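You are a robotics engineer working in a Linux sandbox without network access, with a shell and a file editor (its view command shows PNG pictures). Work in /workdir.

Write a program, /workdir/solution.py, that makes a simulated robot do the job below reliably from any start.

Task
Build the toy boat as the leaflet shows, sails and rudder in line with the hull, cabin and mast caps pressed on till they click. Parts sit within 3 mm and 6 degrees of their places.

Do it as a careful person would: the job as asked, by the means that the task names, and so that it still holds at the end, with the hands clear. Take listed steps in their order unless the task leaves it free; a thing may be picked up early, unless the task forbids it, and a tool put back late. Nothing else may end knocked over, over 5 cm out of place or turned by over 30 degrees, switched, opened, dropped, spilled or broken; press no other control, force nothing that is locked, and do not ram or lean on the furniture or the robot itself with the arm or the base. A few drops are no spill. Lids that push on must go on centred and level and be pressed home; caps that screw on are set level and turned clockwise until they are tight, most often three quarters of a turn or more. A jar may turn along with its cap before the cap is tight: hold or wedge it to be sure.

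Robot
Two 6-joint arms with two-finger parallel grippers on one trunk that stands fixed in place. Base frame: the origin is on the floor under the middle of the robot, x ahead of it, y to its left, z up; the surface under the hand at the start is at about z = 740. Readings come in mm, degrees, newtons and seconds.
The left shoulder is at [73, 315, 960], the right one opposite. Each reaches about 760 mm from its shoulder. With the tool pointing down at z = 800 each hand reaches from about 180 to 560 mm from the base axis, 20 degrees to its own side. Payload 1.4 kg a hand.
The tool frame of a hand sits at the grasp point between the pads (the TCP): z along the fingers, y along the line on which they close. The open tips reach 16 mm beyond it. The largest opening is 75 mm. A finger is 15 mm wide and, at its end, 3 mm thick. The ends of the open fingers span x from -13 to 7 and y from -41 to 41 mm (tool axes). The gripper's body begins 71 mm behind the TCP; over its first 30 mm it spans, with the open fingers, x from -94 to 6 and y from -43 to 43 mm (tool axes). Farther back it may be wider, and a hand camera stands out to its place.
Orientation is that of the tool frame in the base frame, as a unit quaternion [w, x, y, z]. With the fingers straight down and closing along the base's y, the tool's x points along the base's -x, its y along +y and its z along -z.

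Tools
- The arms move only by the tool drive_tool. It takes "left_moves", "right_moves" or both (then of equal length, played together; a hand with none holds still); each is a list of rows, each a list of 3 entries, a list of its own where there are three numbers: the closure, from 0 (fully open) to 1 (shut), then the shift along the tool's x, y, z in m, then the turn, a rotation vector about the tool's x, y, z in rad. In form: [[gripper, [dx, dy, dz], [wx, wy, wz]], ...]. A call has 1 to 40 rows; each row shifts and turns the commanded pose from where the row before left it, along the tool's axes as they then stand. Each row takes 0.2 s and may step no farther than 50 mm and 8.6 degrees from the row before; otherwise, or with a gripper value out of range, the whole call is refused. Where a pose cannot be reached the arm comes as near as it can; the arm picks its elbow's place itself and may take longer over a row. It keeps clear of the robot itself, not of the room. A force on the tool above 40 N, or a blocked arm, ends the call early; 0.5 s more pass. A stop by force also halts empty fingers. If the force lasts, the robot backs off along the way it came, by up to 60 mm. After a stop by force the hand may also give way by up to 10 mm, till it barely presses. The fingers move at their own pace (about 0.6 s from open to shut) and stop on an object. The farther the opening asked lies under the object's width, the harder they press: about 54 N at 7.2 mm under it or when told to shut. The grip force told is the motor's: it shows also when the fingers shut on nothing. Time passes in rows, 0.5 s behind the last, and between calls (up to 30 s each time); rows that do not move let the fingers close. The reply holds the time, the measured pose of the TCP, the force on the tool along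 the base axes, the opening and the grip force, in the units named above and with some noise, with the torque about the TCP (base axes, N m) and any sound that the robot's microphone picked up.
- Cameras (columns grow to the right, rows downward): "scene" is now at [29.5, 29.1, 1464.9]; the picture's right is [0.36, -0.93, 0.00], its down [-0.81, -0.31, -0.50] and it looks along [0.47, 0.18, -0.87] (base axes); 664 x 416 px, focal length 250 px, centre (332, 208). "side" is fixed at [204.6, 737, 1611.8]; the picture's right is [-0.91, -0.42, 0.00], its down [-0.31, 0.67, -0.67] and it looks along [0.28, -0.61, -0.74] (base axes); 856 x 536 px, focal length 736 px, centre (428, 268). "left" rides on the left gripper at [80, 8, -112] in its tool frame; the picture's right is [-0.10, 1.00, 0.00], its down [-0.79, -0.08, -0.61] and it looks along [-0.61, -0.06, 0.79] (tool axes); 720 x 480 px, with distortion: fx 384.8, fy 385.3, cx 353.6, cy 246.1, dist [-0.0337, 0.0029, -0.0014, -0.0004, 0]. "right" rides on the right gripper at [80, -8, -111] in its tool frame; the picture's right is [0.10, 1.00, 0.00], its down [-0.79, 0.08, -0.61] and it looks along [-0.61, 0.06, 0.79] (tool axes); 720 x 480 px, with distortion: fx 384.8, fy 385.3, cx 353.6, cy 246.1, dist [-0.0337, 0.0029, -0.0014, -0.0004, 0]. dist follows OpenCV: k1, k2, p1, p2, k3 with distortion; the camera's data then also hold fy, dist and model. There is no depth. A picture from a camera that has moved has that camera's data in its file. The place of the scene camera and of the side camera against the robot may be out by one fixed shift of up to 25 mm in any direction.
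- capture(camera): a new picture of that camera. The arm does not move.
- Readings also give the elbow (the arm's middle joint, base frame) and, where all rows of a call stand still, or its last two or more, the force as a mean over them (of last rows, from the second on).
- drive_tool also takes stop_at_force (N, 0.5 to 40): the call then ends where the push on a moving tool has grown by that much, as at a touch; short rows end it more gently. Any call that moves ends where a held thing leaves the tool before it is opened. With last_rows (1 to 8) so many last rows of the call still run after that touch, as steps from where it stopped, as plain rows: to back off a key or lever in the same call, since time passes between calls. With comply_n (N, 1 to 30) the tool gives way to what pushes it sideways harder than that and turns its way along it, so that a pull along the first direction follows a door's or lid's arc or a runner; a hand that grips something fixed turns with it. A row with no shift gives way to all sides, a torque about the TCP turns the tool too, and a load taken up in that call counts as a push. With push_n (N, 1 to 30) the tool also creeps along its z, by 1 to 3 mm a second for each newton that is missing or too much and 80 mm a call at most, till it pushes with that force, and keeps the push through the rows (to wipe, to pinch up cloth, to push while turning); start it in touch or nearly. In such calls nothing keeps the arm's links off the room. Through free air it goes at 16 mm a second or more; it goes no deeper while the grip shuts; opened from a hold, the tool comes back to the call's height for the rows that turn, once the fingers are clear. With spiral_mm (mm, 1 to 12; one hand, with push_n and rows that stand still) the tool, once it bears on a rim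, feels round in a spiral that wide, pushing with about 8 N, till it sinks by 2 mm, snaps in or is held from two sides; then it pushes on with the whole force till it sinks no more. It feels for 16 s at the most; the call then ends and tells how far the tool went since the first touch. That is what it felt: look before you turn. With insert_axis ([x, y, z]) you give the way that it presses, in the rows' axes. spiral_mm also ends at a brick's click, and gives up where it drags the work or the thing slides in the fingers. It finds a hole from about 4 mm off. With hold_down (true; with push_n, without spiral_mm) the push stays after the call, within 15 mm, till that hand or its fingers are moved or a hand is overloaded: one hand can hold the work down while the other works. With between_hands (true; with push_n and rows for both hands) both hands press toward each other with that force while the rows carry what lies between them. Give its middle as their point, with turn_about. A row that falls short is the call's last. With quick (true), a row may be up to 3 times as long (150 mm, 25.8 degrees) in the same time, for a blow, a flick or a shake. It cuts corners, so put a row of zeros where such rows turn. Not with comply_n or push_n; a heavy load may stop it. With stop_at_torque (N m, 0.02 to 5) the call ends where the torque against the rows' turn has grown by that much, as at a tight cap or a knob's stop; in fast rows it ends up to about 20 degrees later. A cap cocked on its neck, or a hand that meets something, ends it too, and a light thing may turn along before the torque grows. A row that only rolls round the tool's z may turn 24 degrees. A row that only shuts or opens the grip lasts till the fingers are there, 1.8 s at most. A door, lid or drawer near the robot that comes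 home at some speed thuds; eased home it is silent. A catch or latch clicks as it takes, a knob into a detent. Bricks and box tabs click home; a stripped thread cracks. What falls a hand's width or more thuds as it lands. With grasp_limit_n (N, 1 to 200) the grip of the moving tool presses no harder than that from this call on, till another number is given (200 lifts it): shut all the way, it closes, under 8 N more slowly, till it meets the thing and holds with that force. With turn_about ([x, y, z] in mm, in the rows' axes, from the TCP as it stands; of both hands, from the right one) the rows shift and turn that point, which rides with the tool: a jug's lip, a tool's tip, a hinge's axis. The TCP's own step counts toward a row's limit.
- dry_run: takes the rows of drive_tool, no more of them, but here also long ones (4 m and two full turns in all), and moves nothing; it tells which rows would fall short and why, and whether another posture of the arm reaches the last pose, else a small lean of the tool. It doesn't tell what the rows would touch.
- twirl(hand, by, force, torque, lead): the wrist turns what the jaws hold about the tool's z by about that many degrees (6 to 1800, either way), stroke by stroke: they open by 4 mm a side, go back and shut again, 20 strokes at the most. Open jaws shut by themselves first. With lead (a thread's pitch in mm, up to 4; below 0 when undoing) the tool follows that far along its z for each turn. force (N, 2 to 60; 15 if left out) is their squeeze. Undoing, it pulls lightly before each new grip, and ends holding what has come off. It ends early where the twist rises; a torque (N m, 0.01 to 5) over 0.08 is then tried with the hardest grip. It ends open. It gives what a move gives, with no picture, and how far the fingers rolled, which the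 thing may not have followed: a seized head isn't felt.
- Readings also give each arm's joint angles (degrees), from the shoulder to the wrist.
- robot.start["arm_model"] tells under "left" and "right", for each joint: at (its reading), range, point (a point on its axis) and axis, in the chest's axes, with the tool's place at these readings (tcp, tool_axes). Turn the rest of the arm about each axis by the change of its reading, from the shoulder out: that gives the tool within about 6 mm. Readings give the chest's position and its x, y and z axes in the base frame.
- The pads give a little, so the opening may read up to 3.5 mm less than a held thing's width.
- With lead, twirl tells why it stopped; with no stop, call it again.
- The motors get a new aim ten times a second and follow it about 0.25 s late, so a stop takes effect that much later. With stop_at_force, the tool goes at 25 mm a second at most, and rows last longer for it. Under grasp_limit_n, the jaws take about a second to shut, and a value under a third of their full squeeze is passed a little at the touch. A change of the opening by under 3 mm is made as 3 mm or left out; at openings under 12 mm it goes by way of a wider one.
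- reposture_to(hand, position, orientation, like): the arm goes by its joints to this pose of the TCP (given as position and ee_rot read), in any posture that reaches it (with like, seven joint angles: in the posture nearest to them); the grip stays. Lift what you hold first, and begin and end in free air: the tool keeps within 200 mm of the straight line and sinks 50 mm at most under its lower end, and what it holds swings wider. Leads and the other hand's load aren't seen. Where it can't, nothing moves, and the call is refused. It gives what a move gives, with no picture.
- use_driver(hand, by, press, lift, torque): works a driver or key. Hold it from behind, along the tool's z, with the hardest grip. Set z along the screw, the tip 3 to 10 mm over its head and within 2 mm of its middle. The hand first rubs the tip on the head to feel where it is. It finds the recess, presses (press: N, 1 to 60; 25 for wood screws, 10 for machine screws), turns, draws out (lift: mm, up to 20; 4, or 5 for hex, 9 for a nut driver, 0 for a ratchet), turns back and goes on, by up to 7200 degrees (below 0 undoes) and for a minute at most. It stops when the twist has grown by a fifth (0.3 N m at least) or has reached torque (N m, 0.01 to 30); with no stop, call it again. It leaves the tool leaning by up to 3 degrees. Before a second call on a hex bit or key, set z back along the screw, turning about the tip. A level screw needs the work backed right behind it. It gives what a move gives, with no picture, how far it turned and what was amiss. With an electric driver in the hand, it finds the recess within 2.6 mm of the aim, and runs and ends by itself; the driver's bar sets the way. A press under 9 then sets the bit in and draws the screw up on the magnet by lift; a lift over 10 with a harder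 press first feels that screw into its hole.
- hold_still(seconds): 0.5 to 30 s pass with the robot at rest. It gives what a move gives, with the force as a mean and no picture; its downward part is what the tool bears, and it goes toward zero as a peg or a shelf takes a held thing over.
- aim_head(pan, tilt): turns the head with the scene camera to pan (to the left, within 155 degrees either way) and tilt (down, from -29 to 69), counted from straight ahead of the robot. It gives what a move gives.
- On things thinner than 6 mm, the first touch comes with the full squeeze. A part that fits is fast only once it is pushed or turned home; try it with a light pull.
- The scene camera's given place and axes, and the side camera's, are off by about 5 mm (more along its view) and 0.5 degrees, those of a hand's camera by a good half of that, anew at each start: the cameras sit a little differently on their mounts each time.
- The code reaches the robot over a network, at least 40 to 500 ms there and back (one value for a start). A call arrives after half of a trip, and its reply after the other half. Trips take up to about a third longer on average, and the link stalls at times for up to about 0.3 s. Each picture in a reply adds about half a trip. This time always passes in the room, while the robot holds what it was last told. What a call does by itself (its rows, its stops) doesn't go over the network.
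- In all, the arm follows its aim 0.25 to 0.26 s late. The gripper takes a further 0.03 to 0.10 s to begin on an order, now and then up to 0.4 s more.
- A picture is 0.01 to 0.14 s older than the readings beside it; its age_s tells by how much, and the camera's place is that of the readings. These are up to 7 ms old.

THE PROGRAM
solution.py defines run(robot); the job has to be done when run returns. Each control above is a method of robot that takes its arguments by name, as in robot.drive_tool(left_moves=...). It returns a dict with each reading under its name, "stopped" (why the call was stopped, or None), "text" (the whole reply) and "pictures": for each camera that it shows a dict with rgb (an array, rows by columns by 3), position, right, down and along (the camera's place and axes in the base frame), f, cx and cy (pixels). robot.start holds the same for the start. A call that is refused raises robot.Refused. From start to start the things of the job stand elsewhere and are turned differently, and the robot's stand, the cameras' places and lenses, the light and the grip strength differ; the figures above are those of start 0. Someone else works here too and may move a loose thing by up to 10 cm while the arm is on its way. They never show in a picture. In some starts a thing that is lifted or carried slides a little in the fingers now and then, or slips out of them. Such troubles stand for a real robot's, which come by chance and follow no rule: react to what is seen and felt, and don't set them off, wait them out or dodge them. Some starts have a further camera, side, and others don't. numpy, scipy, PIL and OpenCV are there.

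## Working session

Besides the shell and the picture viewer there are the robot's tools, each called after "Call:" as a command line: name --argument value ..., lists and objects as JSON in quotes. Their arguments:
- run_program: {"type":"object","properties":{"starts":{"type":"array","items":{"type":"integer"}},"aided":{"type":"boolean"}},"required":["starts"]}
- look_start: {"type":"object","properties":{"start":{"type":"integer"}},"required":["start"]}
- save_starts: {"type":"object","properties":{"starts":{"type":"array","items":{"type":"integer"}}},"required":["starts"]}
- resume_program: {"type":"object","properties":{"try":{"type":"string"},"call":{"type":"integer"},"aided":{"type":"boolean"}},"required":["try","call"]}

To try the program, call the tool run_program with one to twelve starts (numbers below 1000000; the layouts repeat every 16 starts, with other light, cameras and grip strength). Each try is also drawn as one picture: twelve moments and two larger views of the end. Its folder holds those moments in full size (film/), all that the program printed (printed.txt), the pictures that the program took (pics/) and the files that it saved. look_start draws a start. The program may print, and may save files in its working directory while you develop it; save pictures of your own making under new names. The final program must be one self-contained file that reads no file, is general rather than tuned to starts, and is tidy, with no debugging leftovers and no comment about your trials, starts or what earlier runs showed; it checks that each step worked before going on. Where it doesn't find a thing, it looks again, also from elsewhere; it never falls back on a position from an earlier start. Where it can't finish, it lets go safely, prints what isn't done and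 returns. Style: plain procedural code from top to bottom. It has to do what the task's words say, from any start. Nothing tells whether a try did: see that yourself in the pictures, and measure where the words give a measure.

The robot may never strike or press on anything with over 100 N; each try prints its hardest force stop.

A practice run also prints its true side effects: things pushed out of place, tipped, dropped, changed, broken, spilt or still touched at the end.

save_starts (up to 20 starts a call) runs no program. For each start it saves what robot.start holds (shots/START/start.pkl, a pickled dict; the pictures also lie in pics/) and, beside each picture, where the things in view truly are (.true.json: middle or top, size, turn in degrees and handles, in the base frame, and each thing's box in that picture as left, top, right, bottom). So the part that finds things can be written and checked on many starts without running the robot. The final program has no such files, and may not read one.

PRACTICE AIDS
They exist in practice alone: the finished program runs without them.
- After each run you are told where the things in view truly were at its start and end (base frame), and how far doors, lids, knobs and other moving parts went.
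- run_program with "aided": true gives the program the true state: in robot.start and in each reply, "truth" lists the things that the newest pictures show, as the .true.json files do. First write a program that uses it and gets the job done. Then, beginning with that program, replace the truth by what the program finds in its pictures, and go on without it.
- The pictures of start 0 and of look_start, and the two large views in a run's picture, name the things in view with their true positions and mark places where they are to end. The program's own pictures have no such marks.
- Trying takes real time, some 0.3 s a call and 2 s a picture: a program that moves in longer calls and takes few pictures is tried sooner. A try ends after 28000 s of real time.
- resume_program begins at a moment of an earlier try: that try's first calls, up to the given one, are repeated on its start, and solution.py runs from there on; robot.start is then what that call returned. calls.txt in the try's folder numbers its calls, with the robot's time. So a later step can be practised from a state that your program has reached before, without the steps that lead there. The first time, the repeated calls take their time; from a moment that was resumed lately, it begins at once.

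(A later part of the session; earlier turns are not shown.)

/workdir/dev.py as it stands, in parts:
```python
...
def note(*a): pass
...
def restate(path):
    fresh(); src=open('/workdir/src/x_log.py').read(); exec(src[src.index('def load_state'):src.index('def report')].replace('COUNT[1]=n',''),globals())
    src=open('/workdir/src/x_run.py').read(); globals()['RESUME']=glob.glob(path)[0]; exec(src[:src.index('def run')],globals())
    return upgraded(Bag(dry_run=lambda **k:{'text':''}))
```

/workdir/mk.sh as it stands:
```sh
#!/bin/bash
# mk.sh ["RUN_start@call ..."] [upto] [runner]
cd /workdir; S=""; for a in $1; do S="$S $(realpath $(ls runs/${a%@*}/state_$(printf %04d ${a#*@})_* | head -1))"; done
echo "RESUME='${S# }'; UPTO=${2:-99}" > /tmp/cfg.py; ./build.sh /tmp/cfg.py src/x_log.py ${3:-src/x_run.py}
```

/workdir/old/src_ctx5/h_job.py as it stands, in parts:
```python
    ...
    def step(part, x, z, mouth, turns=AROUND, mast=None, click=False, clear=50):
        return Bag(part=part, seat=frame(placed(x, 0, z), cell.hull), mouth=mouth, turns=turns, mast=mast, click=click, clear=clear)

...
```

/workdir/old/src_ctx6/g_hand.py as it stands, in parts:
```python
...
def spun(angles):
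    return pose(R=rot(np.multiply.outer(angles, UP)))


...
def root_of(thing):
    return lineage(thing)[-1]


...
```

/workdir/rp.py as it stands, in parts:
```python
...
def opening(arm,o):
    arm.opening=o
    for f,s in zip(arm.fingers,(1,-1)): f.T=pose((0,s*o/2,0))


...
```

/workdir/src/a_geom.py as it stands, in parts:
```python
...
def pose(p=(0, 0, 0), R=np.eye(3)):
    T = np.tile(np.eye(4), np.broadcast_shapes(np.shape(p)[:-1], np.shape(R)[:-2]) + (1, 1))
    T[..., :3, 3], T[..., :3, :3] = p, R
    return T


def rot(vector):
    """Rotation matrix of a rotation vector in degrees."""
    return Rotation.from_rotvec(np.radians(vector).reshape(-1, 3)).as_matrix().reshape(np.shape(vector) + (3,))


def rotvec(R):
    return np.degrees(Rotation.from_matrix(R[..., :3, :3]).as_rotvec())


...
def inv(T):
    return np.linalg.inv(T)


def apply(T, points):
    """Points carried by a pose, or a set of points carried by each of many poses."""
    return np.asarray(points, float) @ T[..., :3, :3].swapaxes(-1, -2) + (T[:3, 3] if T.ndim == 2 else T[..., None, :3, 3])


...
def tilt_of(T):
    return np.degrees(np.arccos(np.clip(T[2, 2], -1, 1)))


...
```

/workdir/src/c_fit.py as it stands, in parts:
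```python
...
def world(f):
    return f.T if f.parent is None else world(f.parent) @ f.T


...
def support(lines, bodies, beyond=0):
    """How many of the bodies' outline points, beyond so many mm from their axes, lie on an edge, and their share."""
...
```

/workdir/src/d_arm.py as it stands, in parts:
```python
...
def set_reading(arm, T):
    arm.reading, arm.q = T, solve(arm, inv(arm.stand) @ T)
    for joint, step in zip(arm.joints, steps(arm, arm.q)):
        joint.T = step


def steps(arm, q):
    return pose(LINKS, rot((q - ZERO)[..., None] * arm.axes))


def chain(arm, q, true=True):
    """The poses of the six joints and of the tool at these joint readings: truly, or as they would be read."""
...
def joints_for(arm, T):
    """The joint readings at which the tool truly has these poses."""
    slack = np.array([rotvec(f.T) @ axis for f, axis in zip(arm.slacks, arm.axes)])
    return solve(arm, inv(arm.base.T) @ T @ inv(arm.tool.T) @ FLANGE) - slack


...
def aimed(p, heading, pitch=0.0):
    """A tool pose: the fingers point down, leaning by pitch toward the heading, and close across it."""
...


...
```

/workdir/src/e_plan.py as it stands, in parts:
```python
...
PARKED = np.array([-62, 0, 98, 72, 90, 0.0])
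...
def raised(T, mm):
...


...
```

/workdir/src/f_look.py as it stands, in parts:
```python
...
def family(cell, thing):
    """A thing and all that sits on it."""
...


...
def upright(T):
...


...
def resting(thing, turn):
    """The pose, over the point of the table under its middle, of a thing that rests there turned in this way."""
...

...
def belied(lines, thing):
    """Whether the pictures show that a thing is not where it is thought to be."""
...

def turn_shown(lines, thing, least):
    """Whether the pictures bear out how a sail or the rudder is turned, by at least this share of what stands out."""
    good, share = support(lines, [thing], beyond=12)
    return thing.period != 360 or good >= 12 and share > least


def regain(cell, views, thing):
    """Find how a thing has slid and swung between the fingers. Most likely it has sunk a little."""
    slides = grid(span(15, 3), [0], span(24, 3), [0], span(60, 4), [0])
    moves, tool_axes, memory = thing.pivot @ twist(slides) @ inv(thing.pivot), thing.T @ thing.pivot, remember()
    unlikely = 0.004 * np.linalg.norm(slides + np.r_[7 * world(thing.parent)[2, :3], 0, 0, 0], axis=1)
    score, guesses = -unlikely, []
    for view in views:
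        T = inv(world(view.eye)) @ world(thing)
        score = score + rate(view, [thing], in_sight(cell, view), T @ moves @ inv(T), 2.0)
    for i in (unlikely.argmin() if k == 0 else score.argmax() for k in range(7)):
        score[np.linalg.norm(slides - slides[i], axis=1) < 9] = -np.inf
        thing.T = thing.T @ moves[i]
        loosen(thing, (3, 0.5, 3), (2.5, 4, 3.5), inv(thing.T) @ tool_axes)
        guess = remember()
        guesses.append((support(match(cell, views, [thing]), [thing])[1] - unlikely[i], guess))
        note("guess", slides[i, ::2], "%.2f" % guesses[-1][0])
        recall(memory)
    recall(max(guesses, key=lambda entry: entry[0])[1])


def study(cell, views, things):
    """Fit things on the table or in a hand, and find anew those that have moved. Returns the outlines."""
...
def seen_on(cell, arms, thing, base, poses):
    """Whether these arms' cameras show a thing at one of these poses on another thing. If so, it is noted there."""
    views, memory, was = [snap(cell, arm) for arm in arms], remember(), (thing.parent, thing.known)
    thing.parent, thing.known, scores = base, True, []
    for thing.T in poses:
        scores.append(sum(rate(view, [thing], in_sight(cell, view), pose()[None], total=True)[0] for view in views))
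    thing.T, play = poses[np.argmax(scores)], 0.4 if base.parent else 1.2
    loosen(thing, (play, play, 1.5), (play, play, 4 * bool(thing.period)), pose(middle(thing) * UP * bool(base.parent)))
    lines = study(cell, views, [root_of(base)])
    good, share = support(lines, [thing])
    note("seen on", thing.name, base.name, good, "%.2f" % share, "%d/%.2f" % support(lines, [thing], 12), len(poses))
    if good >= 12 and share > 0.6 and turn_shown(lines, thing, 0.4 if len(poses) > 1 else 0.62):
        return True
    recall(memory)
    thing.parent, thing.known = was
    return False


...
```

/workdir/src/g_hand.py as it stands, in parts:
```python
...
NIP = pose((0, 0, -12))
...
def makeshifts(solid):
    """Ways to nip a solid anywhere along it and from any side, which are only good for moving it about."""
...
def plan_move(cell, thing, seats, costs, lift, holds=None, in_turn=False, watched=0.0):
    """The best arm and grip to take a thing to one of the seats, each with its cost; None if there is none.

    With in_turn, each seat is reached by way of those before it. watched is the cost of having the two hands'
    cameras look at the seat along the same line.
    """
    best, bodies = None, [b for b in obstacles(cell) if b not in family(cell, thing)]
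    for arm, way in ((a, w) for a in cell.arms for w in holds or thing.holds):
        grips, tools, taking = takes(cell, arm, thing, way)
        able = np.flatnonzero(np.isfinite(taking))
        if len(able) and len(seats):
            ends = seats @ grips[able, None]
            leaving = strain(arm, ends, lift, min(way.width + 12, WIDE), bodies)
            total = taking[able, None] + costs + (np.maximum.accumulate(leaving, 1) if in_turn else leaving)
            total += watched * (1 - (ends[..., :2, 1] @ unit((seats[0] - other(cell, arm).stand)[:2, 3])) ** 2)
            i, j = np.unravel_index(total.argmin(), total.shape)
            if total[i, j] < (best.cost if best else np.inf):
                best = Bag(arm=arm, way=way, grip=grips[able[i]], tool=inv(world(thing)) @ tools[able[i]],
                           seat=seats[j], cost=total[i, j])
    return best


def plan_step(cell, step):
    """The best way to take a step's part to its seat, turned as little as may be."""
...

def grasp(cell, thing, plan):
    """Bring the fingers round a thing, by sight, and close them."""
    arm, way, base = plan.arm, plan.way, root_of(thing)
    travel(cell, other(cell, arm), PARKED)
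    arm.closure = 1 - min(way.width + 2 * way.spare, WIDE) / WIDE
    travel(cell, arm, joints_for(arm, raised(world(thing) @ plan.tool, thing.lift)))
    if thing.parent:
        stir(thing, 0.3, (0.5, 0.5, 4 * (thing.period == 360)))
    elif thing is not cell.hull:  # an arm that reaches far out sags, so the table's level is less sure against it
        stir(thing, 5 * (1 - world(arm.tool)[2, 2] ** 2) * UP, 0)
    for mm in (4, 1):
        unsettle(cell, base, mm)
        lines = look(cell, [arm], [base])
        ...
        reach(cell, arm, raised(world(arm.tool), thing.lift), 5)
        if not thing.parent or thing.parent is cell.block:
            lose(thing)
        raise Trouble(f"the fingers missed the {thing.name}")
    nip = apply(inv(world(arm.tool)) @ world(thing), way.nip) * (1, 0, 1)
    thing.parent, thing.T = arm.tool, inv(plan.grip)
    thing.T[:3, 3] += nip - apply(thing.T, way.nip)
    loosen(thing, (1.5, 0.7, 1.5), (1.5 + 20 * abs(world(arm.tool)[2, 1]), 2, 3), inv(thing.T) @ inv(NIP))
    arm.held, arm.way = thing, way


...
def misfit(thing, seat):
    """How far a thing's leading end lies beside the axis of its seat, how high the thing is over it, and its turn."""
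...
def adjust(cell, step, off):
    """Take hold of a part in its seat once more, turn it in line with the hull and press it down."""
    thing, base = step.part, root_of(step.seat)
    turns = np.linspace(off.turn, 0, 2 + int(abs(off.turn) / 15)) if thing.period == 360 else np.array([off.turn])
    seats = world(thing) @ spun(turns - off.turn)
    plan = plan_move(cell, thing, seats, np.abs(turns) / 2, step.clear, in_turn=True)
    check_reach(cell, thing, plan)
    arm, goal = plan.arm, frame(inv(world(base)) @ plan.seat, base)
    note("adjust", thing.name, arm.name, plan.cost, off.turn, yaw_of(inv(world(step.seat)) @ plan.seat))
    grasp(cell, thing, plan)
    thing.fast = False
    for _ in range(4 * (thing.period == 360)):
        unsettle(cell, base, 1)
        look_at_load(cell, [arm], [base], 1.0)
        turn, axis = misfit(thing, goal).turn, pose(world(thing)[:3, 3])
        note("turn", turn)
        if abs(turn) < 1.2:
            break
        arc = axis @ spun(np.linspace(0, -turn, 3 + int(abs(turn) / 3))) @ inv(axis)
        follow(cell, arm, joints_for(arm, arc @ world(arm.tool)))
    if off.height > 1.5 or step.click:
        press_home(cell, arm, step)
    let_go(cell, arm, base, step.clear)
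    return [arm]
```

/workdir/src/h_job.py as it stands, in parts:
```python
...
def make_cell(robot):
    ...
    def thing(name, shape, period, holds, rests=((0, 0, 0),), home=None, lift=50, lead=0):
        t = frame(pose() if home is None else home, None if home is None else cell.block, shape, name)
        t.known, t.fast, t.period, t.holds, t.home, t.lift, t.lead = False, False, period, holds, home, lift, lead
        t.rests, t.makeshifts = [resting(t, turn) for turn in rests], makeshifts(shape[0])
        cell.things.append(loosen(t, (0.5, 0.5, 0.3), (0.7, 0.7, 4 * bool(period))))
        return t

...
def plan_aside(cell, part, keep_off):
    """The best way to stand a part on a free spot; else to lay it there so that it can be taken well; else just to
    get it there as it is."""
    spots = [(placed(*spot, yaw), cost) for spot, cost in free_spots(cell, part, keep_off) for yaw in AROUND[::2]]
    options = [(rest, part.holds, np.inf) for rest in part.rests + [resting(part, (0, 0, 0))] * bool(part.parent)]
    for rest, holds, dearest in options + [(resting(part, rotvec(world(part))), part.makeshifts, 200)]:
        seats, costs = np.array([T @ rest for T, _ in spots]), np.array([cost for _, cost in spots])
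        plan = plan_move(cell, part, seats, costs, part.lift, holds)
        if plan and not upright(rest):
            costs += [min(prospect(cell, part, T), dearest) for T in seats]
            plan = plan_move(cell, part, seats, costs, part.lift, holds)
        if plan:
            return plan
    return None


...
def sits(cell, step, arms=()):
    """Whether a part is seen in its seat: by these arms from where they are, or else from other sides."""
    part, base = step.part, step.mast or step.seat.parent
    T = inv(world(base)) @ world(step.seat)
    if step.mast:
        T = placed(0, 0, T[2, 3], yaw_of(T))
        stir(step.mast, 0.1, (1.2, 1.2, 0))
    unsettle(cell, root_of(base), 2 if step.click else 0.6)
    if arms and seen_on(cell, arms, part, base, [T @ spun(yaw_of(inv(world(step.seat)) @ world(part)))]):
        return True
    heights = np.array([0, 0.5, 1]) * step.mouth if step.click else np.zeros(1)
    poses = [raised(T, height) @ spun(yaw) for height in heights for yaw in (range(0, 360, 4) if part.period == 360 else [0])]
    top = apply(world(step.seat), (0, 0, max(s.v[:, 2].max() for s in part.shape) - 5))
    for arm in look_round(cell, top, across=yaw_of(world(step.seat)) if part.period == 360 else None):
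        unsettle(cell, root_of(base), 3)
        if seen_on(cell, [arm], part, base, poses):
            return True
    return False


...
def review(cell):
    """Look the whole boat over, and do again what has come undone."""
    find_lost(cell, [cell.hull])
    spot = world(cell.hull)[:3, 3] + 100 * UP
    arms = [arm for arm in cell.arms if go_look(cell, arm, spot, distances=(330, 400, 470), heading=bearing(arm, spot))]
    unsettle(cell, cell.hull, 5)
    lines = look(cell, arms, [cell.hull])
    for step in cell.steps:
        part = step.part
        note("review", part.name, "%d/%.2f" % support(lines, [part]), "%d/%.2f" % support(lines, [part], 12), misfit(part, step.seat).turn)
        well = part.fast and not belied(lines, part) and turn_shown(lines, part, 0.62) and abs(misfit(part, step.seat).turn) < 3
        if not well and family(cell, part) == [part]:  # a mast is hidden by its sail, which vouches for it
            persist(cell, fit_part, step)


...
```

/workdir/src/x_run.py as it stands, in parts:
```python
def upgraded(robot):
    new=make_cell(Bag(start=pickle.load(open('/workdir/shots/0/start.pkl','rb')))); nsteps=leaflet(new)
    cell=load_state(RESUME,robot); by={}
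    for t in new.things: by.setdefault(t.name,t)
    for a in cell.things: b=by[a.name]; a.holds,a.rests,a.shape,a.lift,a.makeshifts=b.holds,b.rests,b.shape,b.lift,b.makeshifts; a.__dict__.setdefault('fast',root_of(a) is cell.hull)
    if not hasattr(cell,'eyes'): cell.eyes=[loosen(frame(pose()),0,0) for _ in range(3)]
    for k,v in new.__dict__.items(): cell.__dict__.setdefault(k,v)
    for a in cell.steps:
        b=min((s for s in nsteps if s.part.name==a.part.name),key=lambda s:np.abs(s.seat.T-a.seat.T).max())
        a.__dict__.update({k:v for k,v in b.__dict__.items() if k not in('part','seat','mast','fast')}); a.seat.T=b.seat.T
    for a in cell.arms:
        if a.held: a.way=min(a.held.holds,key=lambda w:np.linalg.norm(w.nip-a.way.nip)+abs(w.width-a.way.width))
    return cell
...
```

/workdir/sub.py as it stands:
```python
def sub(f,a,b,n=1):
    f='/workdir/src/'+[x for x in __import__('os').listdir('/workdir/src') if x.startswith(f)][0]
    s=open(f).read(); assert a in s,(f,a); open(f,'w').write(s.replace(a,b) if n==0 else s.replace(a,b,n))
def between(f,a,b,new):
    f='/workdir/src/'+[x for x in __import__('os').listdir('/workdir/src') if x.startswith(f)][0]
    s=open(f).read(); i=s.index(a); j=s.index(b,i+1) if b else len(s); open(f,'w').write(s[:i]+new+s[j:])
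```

```bash
cd /workdir && export OPENBLAS_NUM_THREADS=1; python - <<'E'
from sub import *
between('f_','def turn_shown(','def regain(','')
between('f_','''    lines = study(cell, views, [root_of(base)])''','''        return True''','''    lines = study(cell, views, [root_of(base)])
    (good, share), (vane, vane_share) = support(lines, [thing]), support(lines, [thing], beyond=12)
    note("seen on", thing.name, base.name, good, "%.2f" % share, "%d/%.2f" % (vane, vane_share), len(poses))
    if good >= 12 and share > 0.6 and (thing.period != 360 or vane >= 12 and vane_share > 0.5):
''')
between('h_','''    if arms and seen_on(cell, arms, part, base''','''    top = apply(''','''    poses = [T @ spun(yaw) for yaw in (range(0, 360, 4) if part.period == 360 else [0])]
    if arms and seen_on(cell, arms, part, base, poses):
        return True
    poses += [raised(T, share * step.mouth) for share in (0.5, 1) if step.click]
''')
between('h_','''        well = part.fast''','''            persist''','''        carries = len(family(cell, part)) > 1  # a mast is hidden by its sail, which vouches for it
        seen = sits(cell, step, arms) if part.period == 360 else carries or not belied(lines, part)
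        if not (part.fast and seen and abs(misfit(part, step.seat).turn) < 3):
''')
between('g_','''    for _ in range(4 * (thing.period == 360)):''','''        note("turn"''','''    for _ in range(3 * (thing.period == 360)):
        turn, axis = misfit(thing, goal).turn, pose(world(thing)[:3, 3])
''')
sub('g_','''    grasp(cell, thing, plan)
    thing.fast = False
''','''    grasp(cell, thing, plan)
    thing.fast = False
''')
sub('g_','''    arm, way, base = plan.arm, plan.way, root_of(thing)
''','''    arm, way, base = plan.arm, plan.way, root_of(thing)
    thing.balked.append(arm)
''')
sub('g_','''    arm.held, arm.way = thing, way
''','''    arm.held, arm.way, thing.balked = thing, way, []
''')
sub('g_','''            total = taking[able, None] + costs +''','''            total = taking[able, None] + thing.balked.count(arm) + costs +''')
sub('g_','''    cameras look at the seat along the same line.
''','''    cameras look at the seat along the same line. An arm that has failed to take the thing is less welcome.
''')
sub('h_','''t.makeshifts = [resting(t, turn) for turn in rests], makeshifts(shape[0])''','''t.makeshifts, t.balked = [resting(t, turn) for turn in rests], makeshifts(shape[0]), []''')
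sub('h_','''    get it there as it is."""''','''    get it there as it is, or as near to that as the hand that holds it can."""''')
sub('h_','''    for rest, holds, dearest in options + [(resting(part, rotvec(world(part))), part.makeshifts, 200)]:''','''    options.append((resting(part, rotvec(world(part))), part.makeshifts, 200))
    for arm, lean in ((a, degrees) for a in cell.arms if a.held is part for degrees in (0, 8, -8, 25, -25)):
        options.append((resting(part, rotvec(world(arm.tool) @ pose(R=rot((0, lean, 0))) @ part.T)), [arm.way], 200))
    for rest, holds, dearest in options:''')
sub('h_','tries=9','tries=12')
s=open('src/x_run.py').read().replace("a.__dict__.setdefault('fast'","a.balked=[]; a.__dict__.setdefault('fast'"); open('src/x_run.py','w').write(s)
E
sed -n '/^def adjust/,$p' src/g_hand.py; sed -n '/^def sits/,/^def find_part/p;/^def review/,/^def persist/p' src/h_job.py
cat > t_held.py <<'E'
from dev import *
for pitch in (52,56,62,75):
    cell=restate('runs/052_start426/state_0094*'); L,R=cell.arms; t=cell.cabin; step=cell.steps[1]
    way=t.holds[0]; grip=aimed(way.nip,0,pitch)@NIP
    set_reading(L,chain(L,joints_for(L,raised(world(step.seat),40)@grip),False)[-1]); set_reading(R,chain(R,PARKED,False)[-1]); opening(L,43) if 0 else 0
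    t.parent,t.T=L.tool,inv(grip); L.held,L.way=t,way; t0=time.time()
    p=plan_step(cell,step); a=plan_aside(cell,t,())
    print(pitch,p and p.cost,a and (a.cost,a.seat[:3,3],tilt_of(a.seat)),time.time()-t0)
E
python t_held.py; python t_414.py | grep -v "seen on"
```

```text
def adjust(cell, step, off):
    """Take hold of a part in its seat once more, turn it in line with the hull and press it down."""
    thing, base = step.part, root_of(step.seat)
    turns = np.linspace(off.turn, 0, 2 + int(abs(off.turn) / 15)) if thing.period == 360 else np.array([off.turn])
    seats = world(thing) @ spun(turns - off.turn)
    plan = plan_move(cell, thing, seats, np.abs(turns) / 2, step.clear, in_turn=True)
    check_reach(cell, thing, plan)
    arm, goal = plan.arm, frame(inv(world(base)) @ plan.seat, base)
    note("adjust", thing.name, arm.name, plan.cost, off.turn, yaw_of(inv(world(step.seat)) @ plan.seat))
    grasp(cell, thing, plan)
    thing.fast = False
    for _ in range(3 * (thing.period == 360)):
        turn, axis = misfit(thing, goal).turn, pose(world(thing)[:3, 3])
        note("turn", turn)
        if abs(turn) < 1.2:
            break
        arc = axis @ spun(np.linspace(0, -turn, 3 + int(abs(turn) / 3))) @ inv(axis)
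        follow(cell, arm, joints_for(arm, arc @ world(arm.tool)))
    if off.height > 1.5 or step.click:
        press_home(cell, arm, step)
    let_go(cell, arm, base, step.clear)
    return [arm]
def sits(cell, step, arms=()):
    """Whether a part is seen in its seat: by these arms from where they are, or else from other sides."""
    part, base = step.part, step.mast or step.seat.parent
    T = inv(world(base)) @ world(step.seat)
    if step.mast:
        T = placed(0, 0, T[2, 3], yaw_of(T))
        stir(step.mast, 0.1, (1.2, 1.2, 0))
    unsettle(cell, root_of(base), 2 if step.click else 0.6)
    poses = [T @ spun(yaw) for yaw in (range(0, 360, 4) if part.period == 360 else [0])]
    if arms and seen_on(cell, arms, part, base, poses):
        return True
    poses += [raised(T, share * step.mouth) for share in (0.5, 1) if step.click]
    top = apply(world(step.seat), (0, 0, max(s.v[:, 2].max() for s in part.shape) - 5))
    for arm in look_round(cell, top, across=yaw_of(world(step.seat)) if part.period == 360 else None):
        unsettle(cell, root_of(base), 3)
        if seen_on(cell, [arm], part, base, poses):
            return True
    return False


def find_part(cell, step):
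def review(cell):
    """Look the whole boat over, and do again what has come undone."""
    find_lost(cell, [cell.hull])
    spot = world(cell.hull)[:3, 3] + 100 * UP
    arms = [arm for arm in cell.arms if go_look(cell, arm, spot, distances=(330, 400, 470), heading=bearing(arm, spot))]
    unsettle(cell, cell.hull, 5)
    lines = look(cell, arms, [cell.hull])
    for step in cell.steps:
        part = step.part
        note("review", part.name, "%d/%.2f" % support(lines, [part]), "%d/%.2f" % support(lines, [part], 12), misfit(part, step.seat).turn)
        carries = len(family(cell, part)) > 1  # a mast is hidden by its sail, which vouches for it
        seen = sits(cell, step, arms) if part.period == 360 else carries or not belied(lines, part)
        if not (part.fast and seen and abs(misfit(part, step.seat).turn) < 3):
            persist(cell, fit_part, step)


def persist(cell, task, *details, tries=12):
52 1.9320899770671491 (np.float64(2.2612812933792705), array([ 395., -170.,  740.]), np.float64(0.0)) 0.046346187591552734
56 None (np.float64(5.334047781718202), array([365.45, 310.56, 765.7 ]), np.float64(89.99999999999999)) 9.539797067642212
62 None (np.float64(5.36701340082954), array([365.45, 310.56, 765.7 ]), np.float64(89.99999999999999)) 9.665078401565552
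75 None (np.float64(5.484481498914087), array([365.45, 310.56, 765.7 ]), np.float64(89.99999999999999)) 8.98282241821289
675 quick True -16.3
675 search True -16.2
771 quick True -16.5
771 search True -16.5
775 quick True -16.4
775 search True -16.4
779 quick True -17.1
779 search True -17.1
815 quick True -17.3
815 search True -17.3
819 quick True -16.9
819 search True -17.0
543 quick True 15.7
543 search True 15.7
554 quick True -14.8
554 search True -14.8
569 quick True -18.5
569 search True -18.4
```

```bash
cd /workdir && export OPENBLAS_NUM_THREADS=1; python - <<'E'
from sub import *
sub('h_','(0, 8, -8, 25, -25)','(0, 8, -8, 20, -20)')
sub('h_','''    for rest, holds, dearest in options:''','''    for rest, holds, dearest in sorted(options, key=lambda option: part.home is None and not upright(option[0])):''')
E
python t_held.py; sed -n '/^def plan_aside/,/^def put_aside/p' src/h_job.py; ./mk.sh
```

```text
52 1.9320899770671491 (np.float64(2.2612812933792705), array([ 395., -170.,  740.]), np.float64(0.0)) 0.029752016067504883
56 None (np.float64(2.263143447452042), array([ 395.  , -168.5 ,  743.45]), np.float64(7.894442533735856)) 0.08348512649536133
62 None (np.float64(2.264534633220935), array([ 395.  , -203.5 ,  743.45]), np.float64(7.894442533735856)) 0.07512331008911133
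75 None (np.float64(2.262225258387237), array([ 395.02, -201.29,  748.52]), np.float64(19.894367095088956)) 0.1266460418701172
def plan_aside(cell, part, keep_off):
    """The best way to stand a part on a free spot; else to lay it there so that it can be taken well; else just to
    get it there as it is, or as near to that as the hand that holds it can."""
    spots = [(placed(*spot, yaw), cost) for spot, cost in free_spots(cell, part, keep_off) for yaw in AROUND[::2]]
    options = [(rest, part.holds, np.inf) for rest in part.rests + [resting(part, (0, 0, 0))] * bool(part.parent)]
    options.append((resting(part, rotvec(world(part))), part.makeshifts, 200))
    for arm, lean in ((a, degrees) for a in cell.arms if a.held is part for degrees in (0, 8, -8, 20, -20)):
        options.append((resting(part, rotvec(world(arm.tool) @ pose(R=rot((0, lean, 0))) @ part.T)), [arm.way], 200))
    for rest, holds, dearest in sorted(options, key=lambda option: part.home is None and not upright(option[0])):
        seats, costs = np.array([T @ rest for T, _ in spots]), np.array([cost for _, cost in spots])
        plan = plan_move(cell, part, seats, costs, part.lift, holds)
        if plan and not upright(rest):
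            costs += [min(prospect(cell, part, T), dearest) for T in seats]
            plan = plan_move(cell, part, seats, costs, part.lift, holds)
        if plan:
            return plan
    return None


def put_aside(cell, part, keep_off=()):
```

Call:
run_program --starts '[496,497,498,499,501,503,504,505,506,508,510,511]' --aided true

```text
start 496: the program ran to its end; ended at 918 s after 604 calls; force stops 0; side effects: none; picture: runs/053_start496/film.png
truly, at the start (base frame, mm): boat hull middle [385.0, 117.0, 773.0], turned 167.0 degrees; ballast weight middle [454.0, -85.0, 756.0], turned 90.0 degrees; life ring middle [613.0, 61.0, 747.0], turned 44.0 degrees; rudder middle [566.0, 375.0, 769.0], turned 119.0 degrees; mast middle [422.0, 430.0, 827.0], turned -61.0 degrees; white sail middle [476.0, 434.0, 831.0], turned -61.0 degrees; mast middle [451.0, 377.0, 827.0], turned -61.0 degrees; red sail middle [520.0, 458.0, 831.0], turned -61.0 degrees; boat cabin middle [354.0, -118.0, 751.0], turned 179.0 degrees; mast cap middle [583.0, 170.0, 750.0], turned -165.0 degrees; mast cap middle [636.0, 3.0, 750.0], turned -10.0 degrees; rigging block middle [485.0, 413.0, 777.0], turned -61.0 degrees
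truly, at the end (base frame, mm): boat hull middle [311.0, 61.0, 773.0], turned -105.0 degrees; life ring middle [332.0, 139.0, 788.0], turned 15.0 degrees; rudder middle [348.0, 201.0, 771.0], turned -105.0 degrees; mast middle [320.0, 97.0, 855.0], turned -126.0 degrees; white sail middle [328.0, 138.0, 858.0], turned -101.0 degrees; mast middle [293.0, -9.0, 855.0], turned -140.0 degrees; red sail middle [304.0, 31.0, 858.0], turned -105.0 degrees; boat cabin middle [306.0, 42.0, 791.0], turned -105.0 degrees; mast cap middle [295.0, -6.0, 930.0], turned 165.0 degrees; mast cap middle [320.0, 100.0, 930.0], turned 20.0 degrees; rigging block middle [486.0, 413.0, 777.0], turned -61.0 degrees
DONE 14 604

start 497: the program ran to its end; ended at 1032 s after 756 calls; force stops 0; side effects: none; picture: runs/053_start497/film.png
truly, at the start (base frame, mm): boat hull middle [453.0, 103.0, 773.0], turned -12.0 degrees; ballast weight middle [683.0, -97.0, 756.0], turned 103.0 degrees; life ring middle [528.0, -118.0, 747.0], turned 29.0 degrees; rudder middle [544.0, 262.0, 769.0], turned 89.0 degrees; mast middle [447.0, 382.0, 827.0], turned -91.0 degrees; white sail middle [496.0, 359.0, 831.0], turned -91.0 degrees; mast middle [445.0, 322.0, 827.0], turned -91.0 degrees; red sail middle [546.0, 358.0, 831.0], turned -91.0 degrees; boat cabin middle [640.0, -33.0, 751.0], turned -69.0 degrees; mast cap middle [540.0, -27.0, 750.0], turned 151.0 degrees; mast cap middle [654.0, -364.0, 750.0], turned -161.0 degrees; rigging block middle [493.0, 336.0, 777.0], turned -91.0 degrees
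truly, at the end (base frame, mm): boat hull middle [310.0, 60.0, 773.0], turned -91.0 degrees; ballast weight middle [310.0, 41.0, 779.0], turned 163.0 degrees; life ring middle [311.0, 143.0, 788.0], turned 102.0 degrees; rudder middle [312.0, 205.0, 771.0], turned -91.0 degrees; mast middle [311.0, 97.0, 855.0], turned -125.0 degrees; white sail middle [311.0, 139.0, 858.0], turned -90.0 degrees; mast middle [308.0, -13.0, 855.0], turned -145.0 degrees; red sail middle [311.0, 29.0, 858.0], turned -93.0 degrees; boat cabin middle [309.0, 40.0, 791.0], turned -90.0 degrees; mast cap middle [307.0, -9.0, 930.0], turned 150.0 degrees; mast cap middle [311.0, 100.0, 930.0], turned -88.0 degrees; rigging block middle [493.0, 336.0, 777.0], turned -91.0 degrees
TROUBLE 603 the white sail does not sit right
TROUBLE 673 the mast cap has been moved
TROUBLE 676 the mast cap has been moved
DONE 14 756

start 498: the program ran to its end; ended at 976 s after 648 calls; force stops 0; side effects: none; picture: runs/053_start498/film.png
truly, at the start (base frame, mm): boat hull middle [530.0, 24.0, 773.0], turned 146.0 degrees; ballast weight middle [323.0, -77.0, 756.0], turned -56.0 degrees; life ring middle [311.0, -247.0, 747.0], turned -121.0 degrees; rudder middle [547.0, 207.0, 769.0], turned 58.0 degrees; mast middle [524.0, 360.0, 827.0], turned -122.0 degrees; white sail middle [555.0, 315.0, 831.0], turned -122.0 degrees; mast middle [492.0, 309.0, 827.0], turned -122.0 degrees; red sail middle [597.0, 288.0, 831.0], turned -122.0 degrees; boat cabin middle [506.0, -249.0, 751.0], turned 126.0 degrees; mast cap middle [566.0, -255.0, 750.0], turned 94.0 degrees; mast cap middle [516.0, -131.0, 750.0], turned 157.0 degrees; rigging block middle [540.0, 297.0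, 777.0], turned -122.0 degrees
truly, at the end (base frame, mm): boat hull middle [356.0, 78.0, 773.0], turned -61.0 degrees; ballast weight middle [366.0, 60.0, 779.0], turned -71.0 degrees; life ring middle [316.0, 150.0, 788.0], turned 132.0 degrees; rudder middle [286.0, 205.0, 771.0], turned -61.0 degrees; mast middle [338.0, 111.0, 855.0], turned -158.0 degrees; white sail middle [319.0, 148.0, 858.0], turned -62.0 degrees; mast middle [390.0, 14.0, 855.0], turned -143.0 degrees; red sail middle [370.0, 51.0, 858.0], turned -61.0 degrees; boat cabin middle [366.0, 61.0, 791.0], turned 119.0 degrees; mast cap middle [387.0, 17.0, 930.0], turned 158.0 degrees; mast cap middle [338.0, 115.0, 930.0], turned -156.0 degrees
TROUBLE 100 the cabin has been moved
DONE 14 648

start 499: the program ran to its end; ended at 945 s after 733 calls; force stops 0; side effects: none; picture: runs/053_start499/film.png
truly, at the start (base frame, mm): boat hull middle [440.0, 220.0, 773.0], turned 38.0 degrees; ballast weight middle [493.0, -80.0, 756.0], turned -23.0 degrees; life ring middle [379.0, -58.0, 747.0], turned 117.0 degrees; rudder middle [441.0, 410.0, 769.0], turned 56.0 degrees; mast middle [425.0, 563.0, 827.0], turned -124.0 degrees; white sail middle [454.0, 517.0, 831.0], turned -124.0 degrees; mast middle [391.0, 514.0, 827.0], turned -124.0 degrees; red sail middle [495.0, 489.0, 831.0], turned -124.0 degrees; boat cabin middle [589.0, 9.0, 751.0], turned 115.0 degrees; mast cap middle [421.0, -201.0, 750.0], turned -138.0 degrees; mast cap middle [609.0, -132.0, 750.0], turned -158.0 degrees; rigging block middle [439.0, 500.0, 777.0], turned -124.0 degrees
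truly, at the end (base frame, mm): boat hull middle [309.0, 40.0, 773.0], turned -105.0 degrees; ballast weight middle [304.0, 20.0, 779.0], turned 5.0 degrees; life ring middle [331.0, 118.0, 788.0], turned 85.0 degrees; rudder middle [347.0, 179.0, 771.0], turned -105.0 degrees; mast middle [319.0, 75.0, 855.0], turned 173.0 degrees; white sail middle [329.0, 116.0, 858.0], turned -105.0 degrees; mast middle [289.0, -30.0, 855.0], turned 142.0 degrees; red sail middle [301.0, 10.0, 858.0], turned -107.0 degrees; boat cabin middle [304.0, 20.0, 791.0], turned 75.0 degrees; mast cap middle [320.0, 78.0, 930.0], turned -151.0 degrees; mast cap middle [289.0, -27.0, 930.0], turned -140.0 degrees; rigging block middle [439.0, 500.0, 777.0], turned -124.0 degrees
TROUBLE 409 the red sail slipped from the fingers
DONE 14 733

start 501: the program ran to its end; ended at 833 s after 663 calls; force stops 0; side effects: none; picture: runs/053_start501/film.png
truly, at the start (base frame, mm): boat hull middle [500.0, -79.0, 773.0], turned -104.0 degrees; ballast weight middle [525.0, -286.0, 756.0], turned 121.0 degrees; life ring middle [647.0, -373.0, 747.0], turned 67.0 degrees; rudder middle [454.0, 167.0, 769.0], turned 60.0 degrees; mast middle [425.0, 318.0, 827.0], turned -120.0 degrees; white sail middle [458.0, 274.0, 831.0], turned -120.0 degrees; mast middle [396.0, 266.0, 827.0], turned -120.0 degrees; red sail middle [501.0, 250.0, 831.0], turned -120.0 degrees; boat cabin middle [398.0, -352.0, 751.0], turned -164.0 degrees; mast cap middle [580.0, -366.0, 750.0], turned -134.0 degrees; mast cap middle [664.0, 2.0, 750.0], turned -27.0 degrees; rigging block middle [445.0, 256.0, 777.0], turned -120.0 degrees
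truly, at the end (base frame, mm): boat hull middle [306.0, -5.0, 773.0], turned -75.0 degrees; ballast weight middle [311.0, -24.0, 779.0], turned -151.0 degrees; life ring middle [286.0, 75.0, 788.0], turned 159.0 degrees; rudder middle [270.0, 135.0, 771.0], turned -77.0 degrees; mast middle [297.0, 32.0, 855.0], turned -173.0 degrees; white sail middle [287.0, 72.0, 858.0], turned -76.0 degrees; mast middle [324.0, -75.0, 855.0], turned -150.0 degrees; red sail middle [314.0, -35.0, 858.0], turned -76.0 degrees; boat cabin middle [311.0, -24.0, 791.0], turned -75.0 degrees; mast cap middle [297.0, 35.0, 930.0], turned -65.0 degrees; mast cap middle [323.0, -72.0, 930.0], turned -60.0 degrees
TROUBLE 587 the mast cap has swung in the fingers
DONE 14 663

start 503: the program ran to its end; ended at 897 s after 595 calls; force stops 0; side effects: none; picture: runs/053_start503/film.png
truly, at the start (base frame, mm): boat hull middle [387.0, -274.0, 773.0], turned -144.0 degrees; ballast weight middle [531.0, 88.0, 756.0], turned 38.0 degrees; life ring middle [565.0, -8.0, 747.0], turned 125.0 degrees; rudder middle [456.0, 222.0, 769.0], turned 57.0 degrees; mast middle [435.0, 375.0, 827.0], turned -123.0 degrees; white sail middle [465.0, 329.0, 831.0], turned -123.0 degrees; mast middle [403.0, 324.0, 827.0], turned -123.0 degrees; red sail middle [508.0, 302.0, 831.0], turned -123.0 degrees; boat cabin middle [682.0, -317.0, 751.0], turned -3.0 degrees; mast cap middle [468.0, -9.0, 750.0], turned 170.0 degrees; mast cap middle [647.0, -80.0, 750.0], turned 160.0 degrees; rigging block middle [451.0, 311.0, 777.0], turned -123.0 degrees
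truly, at the end (base frame, mm): boat hull middle [310.0, 19.0, 773.0], turned -105.0 degrees; ballast weight middle [305.0, 0.0, 779.0], turned -35.0 degrees; life ring middle [331.0, 99.0, 788.0], turned 159.0 degrees; rudder middle [348.0, 159.0, 771.0], turned -105.0 degrees; mast middle [321.0, 55.0, 855.0], turned 158.0 degrees; white sail middle [332.0, 95.0, 858.0], turned -105.0 degrees; mast middle [292.0, -51.0, 855.0], turned -143.0 degrees; red sail middle [304.0, -11.0, 858.0], turned -106.0 degrees; boat cabin middle [305.0, -1.0, 791.0], turned 75.0 degrees; mast cap middle [322.0, 58.0, 930.0], turned 155.0 degrees; mast cap middle [294.0, -49.0, 930.0], turned 173.0 degrees; rigging block middle [451.0, 311.0, 777.0], turned -123.0 degrees
TROUBLE 101 the cabin has been moved
DONE 14 595

start 504: the program ran to its end; ended at 863 s after 714 calls; force stops 0; side effects: none; picture: runs/053_start504/film.png
truly, at the start (base frame, mm): boat hull middle [609.0, 38.0, 773.0], turned 100.0 degrees; ballast weight middle [488.0, 8.0, 756.0], turned -76.0 degrees; life ring middle [465.0, 207.0, 747.0], turned -139.0 degrees; rudder middle [594.0, 337.0, 769.0], turned 130.0 degrees; mast middle [441.0, 364.0, 827.0], turned -50.0 degrees; white sail middle [494.0, 379.0, 831.0], turned -50.0 degrees; mast middle [480.0, 318.0, 827.0], turned -50.0 degrees; red sail middle [533.0, 411.0, 831.0], turned -50.0 degrees; boat cabin middle [401.0, -224.0, 751.0], turned 29.0 degrees; mast cap middle [543.0, -323.0, 750.0], turned 79.0 degrees; mast cap middle [435.0, 64.0, 750.0], turned 177.0 degrees; rigging block middle [507.0, 360.0, 777.0], turned -50.0 degrees
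truly, at the end (base frame, mm): boat hull middle [308.0, 36.0, 773.0], turned -106.0 degrees; ballast weight middle [302.0, 17.0, 779.0], turned -47.0 degrees; life ring middle [331.0, 114.0, 788.0], turned 131.0 degrees; rudder middle [348.0, 175.0, 771.0], turned -106.0 degrees; mast middle [319.0, 72.0, 855.0], turned -109.0 degrees; white sail middle [329.0, 112.0, 858.0], turned -104.0 degrees; mast middle [287.0, -34.0, 855.0], turned -161.0 degrees; red sail middle [297.0, 7.0, 858.0], turned -104.0 degrees; boat cabin middle [303.0, 17.0, 791.0], turned 74.0 degrees; mast cap middle [320.0, 75.0, 930.0], turned 140.0 degrees; mast cap middle [287.0, -30.0, 930.0], turned -137.0 degrees; rigging block middle [506.0, 359.0, 777.0], turned -51.0 degrees
TROUBLE 234 the cabin does not go in
DONE 14 714

start 505: the program ran to its end; ended at 715 s after 571 calls; force stops 0; side effects: none; picture: runs/053_start505/film.png
truly, at the start (base frame, mm): boat hull middle [532.0, -50.0, 773.0], turned -91.0 degrees; ballast weight middle [416.0, 111.0, 756.0], turned -176.0 degrees; life ring middle [584.0, -238.0, 747.0], turned -174.0 degrees; rudder middle [404.0, 186.0, 769.0], turned 57.0 degrees; mast middle [384.0, 340.0, 827.0], turned -123.0 degrees; white sail middle [414.0, 294.0, 831.0], turned -123.0 degrees; mast middle [351.0, 289.0, 827.0], turned -123.0 degrees; red sail middle [456.0, 266.0, 831.0], turned -123.0 degrees; boat cabin middle [501.0, -297.0, 751.0], turned -170.0 degrees; mast cap middle [670.0, 18.0, 750.0], turned -179.0 degrees; mast cap middle [315.0, 50.0, 750.0], turned 161.0 degrees; rigging block middle [399.0, 276.0, 777.0], turned -123.0 degrees
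truly, at the end (base frame, mm): boat hull middle [313.0, -1.0, 773.0], turned -75.0 degrees; ballast weight middle [319.0, -21.0, 779.0], turned 169.0 degrees; life ring middle [292.0, 78.0, 788.0], turned 143.0 degrees; rudder middle [275.0, 139.0, 771.0], turned -73.0 degrees; mast middle [304.0, 35.0, 855.0], turned -173.0 degrees; white sail middle [294.0, 76.0, 858.0], turned -76.0 degrees; mast middle [333.0, -71.0, 855.0], turned -134.0 degrees; red sail middle [323.0, -31.0, 858.0], turned -76.0 degrees; boat cabin middle [319.0, -20.0, 791.0], turned -75.0 degrees; mast cap middle [304.0, 38.0, 930.0], turned 178.0 degrees; mast cap middle [332.0, -68.0, 930.0], turned -33.0 degrees; rigging block middle [400.0, 276.0, 777.0], turned -123.0 degrees
DONE 14 571

start 506: the program ran to its end; ended at 1852 s after 1607 calls; force stops 0; side effects: none; picture: runs/053_start506/film.png
truly, at the start (base frame, mm): boat hull middle [410.0, 215.0, 773.0], turned 28.0 degrees; ballast weight middle [610.0, 259.0, 756.0], turned 40.0 degrees; life ring middle [608.0, 53.0, 747.0], turned 141.0 degrees; rudder middle [545.0, 462.0, 769.0], turned 119.0 degrees; mast middle [401.0, 517.0, 827.0], turned -61.0 degrees; white sail middle [455.0, 522.0, 831.0], turned -61.0 degrees; mast middle [430.0, 465.0, 827.0], turned -61.0 degrees; red sail middle [499.0, 546.0, 831.0], turned -61.0 degrees; boat cabin middle [647.0, -60.0, 751.0], turned -38.0 degrees; mast cap middle [428.0, 42.0, 750.0], turned -128.0 degrees; mast cap middle [446.0, -28.0, 750.0], turned 62.0 degrees; rigging block middle [464.0, 501.0, 777.0], turned -61.0 degrees
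truly, at the end (base frame, mm): boat hull middle [287.0, 48.0, 773.0], turned -90.0 degrees; ballast weight middle [288.0, 28.0, 779.0], turned -18.0 degrees; life ring middle [289.0, 129.0, 788.0], turned 109.0 degrees; rudder middle [289.0, 193.0, 771.0], turned -91.0 degrees; mast middle [289.0, 85.0, 855.0], turned -128.0 degrees; white sail middle [288.0, 127.0, 858.0], turned -88.0 degrees; mast middle [287.0, -25.0, 855.0], turned -134.0 degrees; red sail middle [287.0, 17.0, 858.0], turned -90.0 degrees; boat cabin middle [287.0, 28.0, 791.0], turned -91.0 degrees; mast cap middle [288.0, -22.0, 930.0], turned -175.0 degrees; mast cap middle [290.0, 89.0, 930.0], turned 90.0 degrees; rigging block middle [464.0, 501.0, 777.0], turned -61.0 degrees
TROUBLE 227 the cabin does not go in
TROUBLE 241 the cabin is not where it was
TROUBLE 391 the cabin does not go in
TROUBLE 534 the cabin does not go in
TROUBLE 678 the cabin does not go in
TROUBLE 821 the cabin does not go in
TROUBLE 1030 the hull is not where it was
TROUBLE 1062 the rudder is not where it was
DONE 14 1607

start 508: the program ran to its end; ended at 1043 s after 663 calls; force stops 0; side effects: none; picture: runs/053_start508/film.png
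truly, at the start (base frame, mm): boat hull middle [554.0, 78.0, 773.0], turned 92.0 degrees; ballast weight middle [410.0, -69.0, 756.0], turned 2.0 degrees; life ring middle [400.0, 87.0, 747.0], turned -67.0 degrees; rudder middle [478.0, 321.0, 769.0], turned 72.0 degrees; mast middle [420.0, 464.0, 827.0], turned -108.0 degrees; white sail middle [461.0, 427.0, 831.0], turned -108.0 degrees; mast middle [402.0, 407.0, 827.0], turned -108.0 degrees; red sail middle [508.0, 412.0, 831.0], turned -108.0 degrees; boat cabin middle [614.0, -275.0, 751.0], turned 131.0 degrees; mast cap middle [449.0, -169.0, 750.0], turned -116.0 degrees; mast cap middle [467.0, 10.0, 750.0], turned 167.0 degrees; rigging block middle [451.0, 406.0, 777.0], turned -108.0 degrees
truly, at the end (base frame, mm): boat hull middle [311.0, 45.0, 773.0], turned -90.0 degrees; ballast weight middle [311.0, 26.0, 779.0], turned -14.0 degrees; life ring middle [312.0, 127.0, 788.0], turned -163.0 degrees; rudder middle [312.0, 190.0, 771.0], turned -90.0 degrees; mast middle [311.0, 83.0, 855.0], turned 179.0 degrees; white sail middle [312.0, 124.0, 858.0], turned -91.0 degrees; mast middle [312.0, -27.0, 855.0], turned -128.0 degrees; red sail middle [313.0, 14.0, 858.0], turned -92.0 degrees; boat cabin middle [311.0, 25.0, 791.0], turned -90.0 degrees; mast cap middle [311.0, 86.0, 930.0], turned -123.0 degrees; mast cap middle [313.0, -24.0, 930.0], turned 137.0 degrees; rigging block middle [451.0, 407.0, 777.0], turned -108.0 degrees
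DONE 14 663

start 510: the program ran to its end; ended at 985 s after 693 calls; force stops 0; side effects: none; picture: runs/053_start510/film.png
truly, at the start (base frame, mm): boat hull middle [531.0, 82.0, 773.0], turned -177.0 degrees; ballast weight middle [312.0, -247.0, 756.0], turned 102.0 degrees; life ring middle [645.0, -45.0, 747.0], turned -90.0 degrees; rudder middle [444.0, 225.0, 769.0], turned 71.0 degrees; mast middle [388.0, 368.0, 827.0], turned -109.0 degrees; white sail middle [428.0, 331.0, 831.0], turned -109.0 degrees; mast middle [368.0, 312.0, 827.0], turned -109.0 degrees; red sail middle [475.0, 315.0, 831.0], turned -109.0 degrees; boat cabin middle [569.0, -193.0, 751.0], turned 97.0 degrees; mast cap middle [565.0, -284.0, 750.0], turned -19.0 degrees; mast cap middle [506.0, -414.0, 750.0], turned -151.0 degrees; rigging block middle [418.0, 311.0, 777.0], turned -109.0 degrees
truly, at the end (base frame, mm): boat hull middle [334.0, 2.0, 773.0], turned -120.0 degrees; ballast weight middle [324.0, -15.0, 779.0], turned 55.0 degrees; life ring middle [375.0, 74.0, 788.0], turned -58.0 degrees; rudder middle [407.0, 127.0, 771.0], turned -121.0 degrees; mast middle [353.0, 34.0, 855.0], turned 161.0 degrees; white sail middle [374.0, 70.0, 858.0], turned -120.0 degrees; mast middle [299.0, -61.0, 855.0], turned 112.0 degrees; red sail middle [319.0, -25.0, 858.0], turned -119.0 degrees; boat cabin middle [324.0, -15.0, 791.0], turned 60.0 degrees; mast cap middle [302.0, -59.0, 930.0], turned 10.0 degrees; mast cap middle [354.0, 37.0, 930.0], turned -90.0 degrees; rigging block middle [418.0, 311.0, 777.0], turned -109.0 degrees
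DONE 14 693

start 511: the program ran to its end; ended at 859 s after 635 calls; force stops 0; side effects: none; picture: runs/053_start511/film.png
truly, at the start (base frame, mm): boat hull middle [545.0, 20.0, 773.0], turned 159.0 degrees; ballast weight middle [616.0, -127.0, 756.0], turned -75.0 degrees; life ring middle [446.0, -360.0, 747.0], turned 18.0 degrees; rudder middle [547.0, 228.0, 769.0], turned 84.0 degrees; mast middle [461.0, 357.0, 827.0], turned -96.0 degrees; white sail middle [508.0, 329.0, 831.0], turned -96.0 degrees; mast middle [454.0, 297.0, 827.0], turned -96.0 degrees; red sail middle [558.0, 323.0, 831.0], turned -96.0 degrees; boat cabin middle [262.0, -200.0, 751.0], turned 99.0 degrees; mast cap middle [609.0, -286.0, 750.0], turned -92.0 degrees; mast cap middle [415.0, -105.0, 750.0], turned 110.0 degrees; rigging block middle [503.0, 307.0, 777.0], turned -96.0 degrees
truly, at the end (base frame, mm): boat hull middle [313.0, 39.0, 773.0], turned -90.0 degrees; ballast weight middle [313.0, 19.0, 779.0], turned -16.0 degrees; life ring middle [313.0, 122.0, 788.0], turned 93.0 degrees; rudder middle [313.0, 184.0, 771.0], turned -90.0 degrees; mast middle [313.0, 77.0, 855.0], turned -124.0 degrees; white sail middle [313.0, 118.0, 858.0], turned -89.0 degrees; mast middle [314.0, -33.0, 855.0], turned -157.0 degrees; red sail middle [314.0, 9.0, 858.0], turned -89.0 degrees; boat cabin middle [313.0, 19.0, 791.0], turned 90.0 degrees; mast cap middle [315.0, -30.0, 930.0], turned -43.0 degrees; mast cap middle [314.0, 80.0, 930.0], turned 82.0 degrees
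DONE 14 635
```

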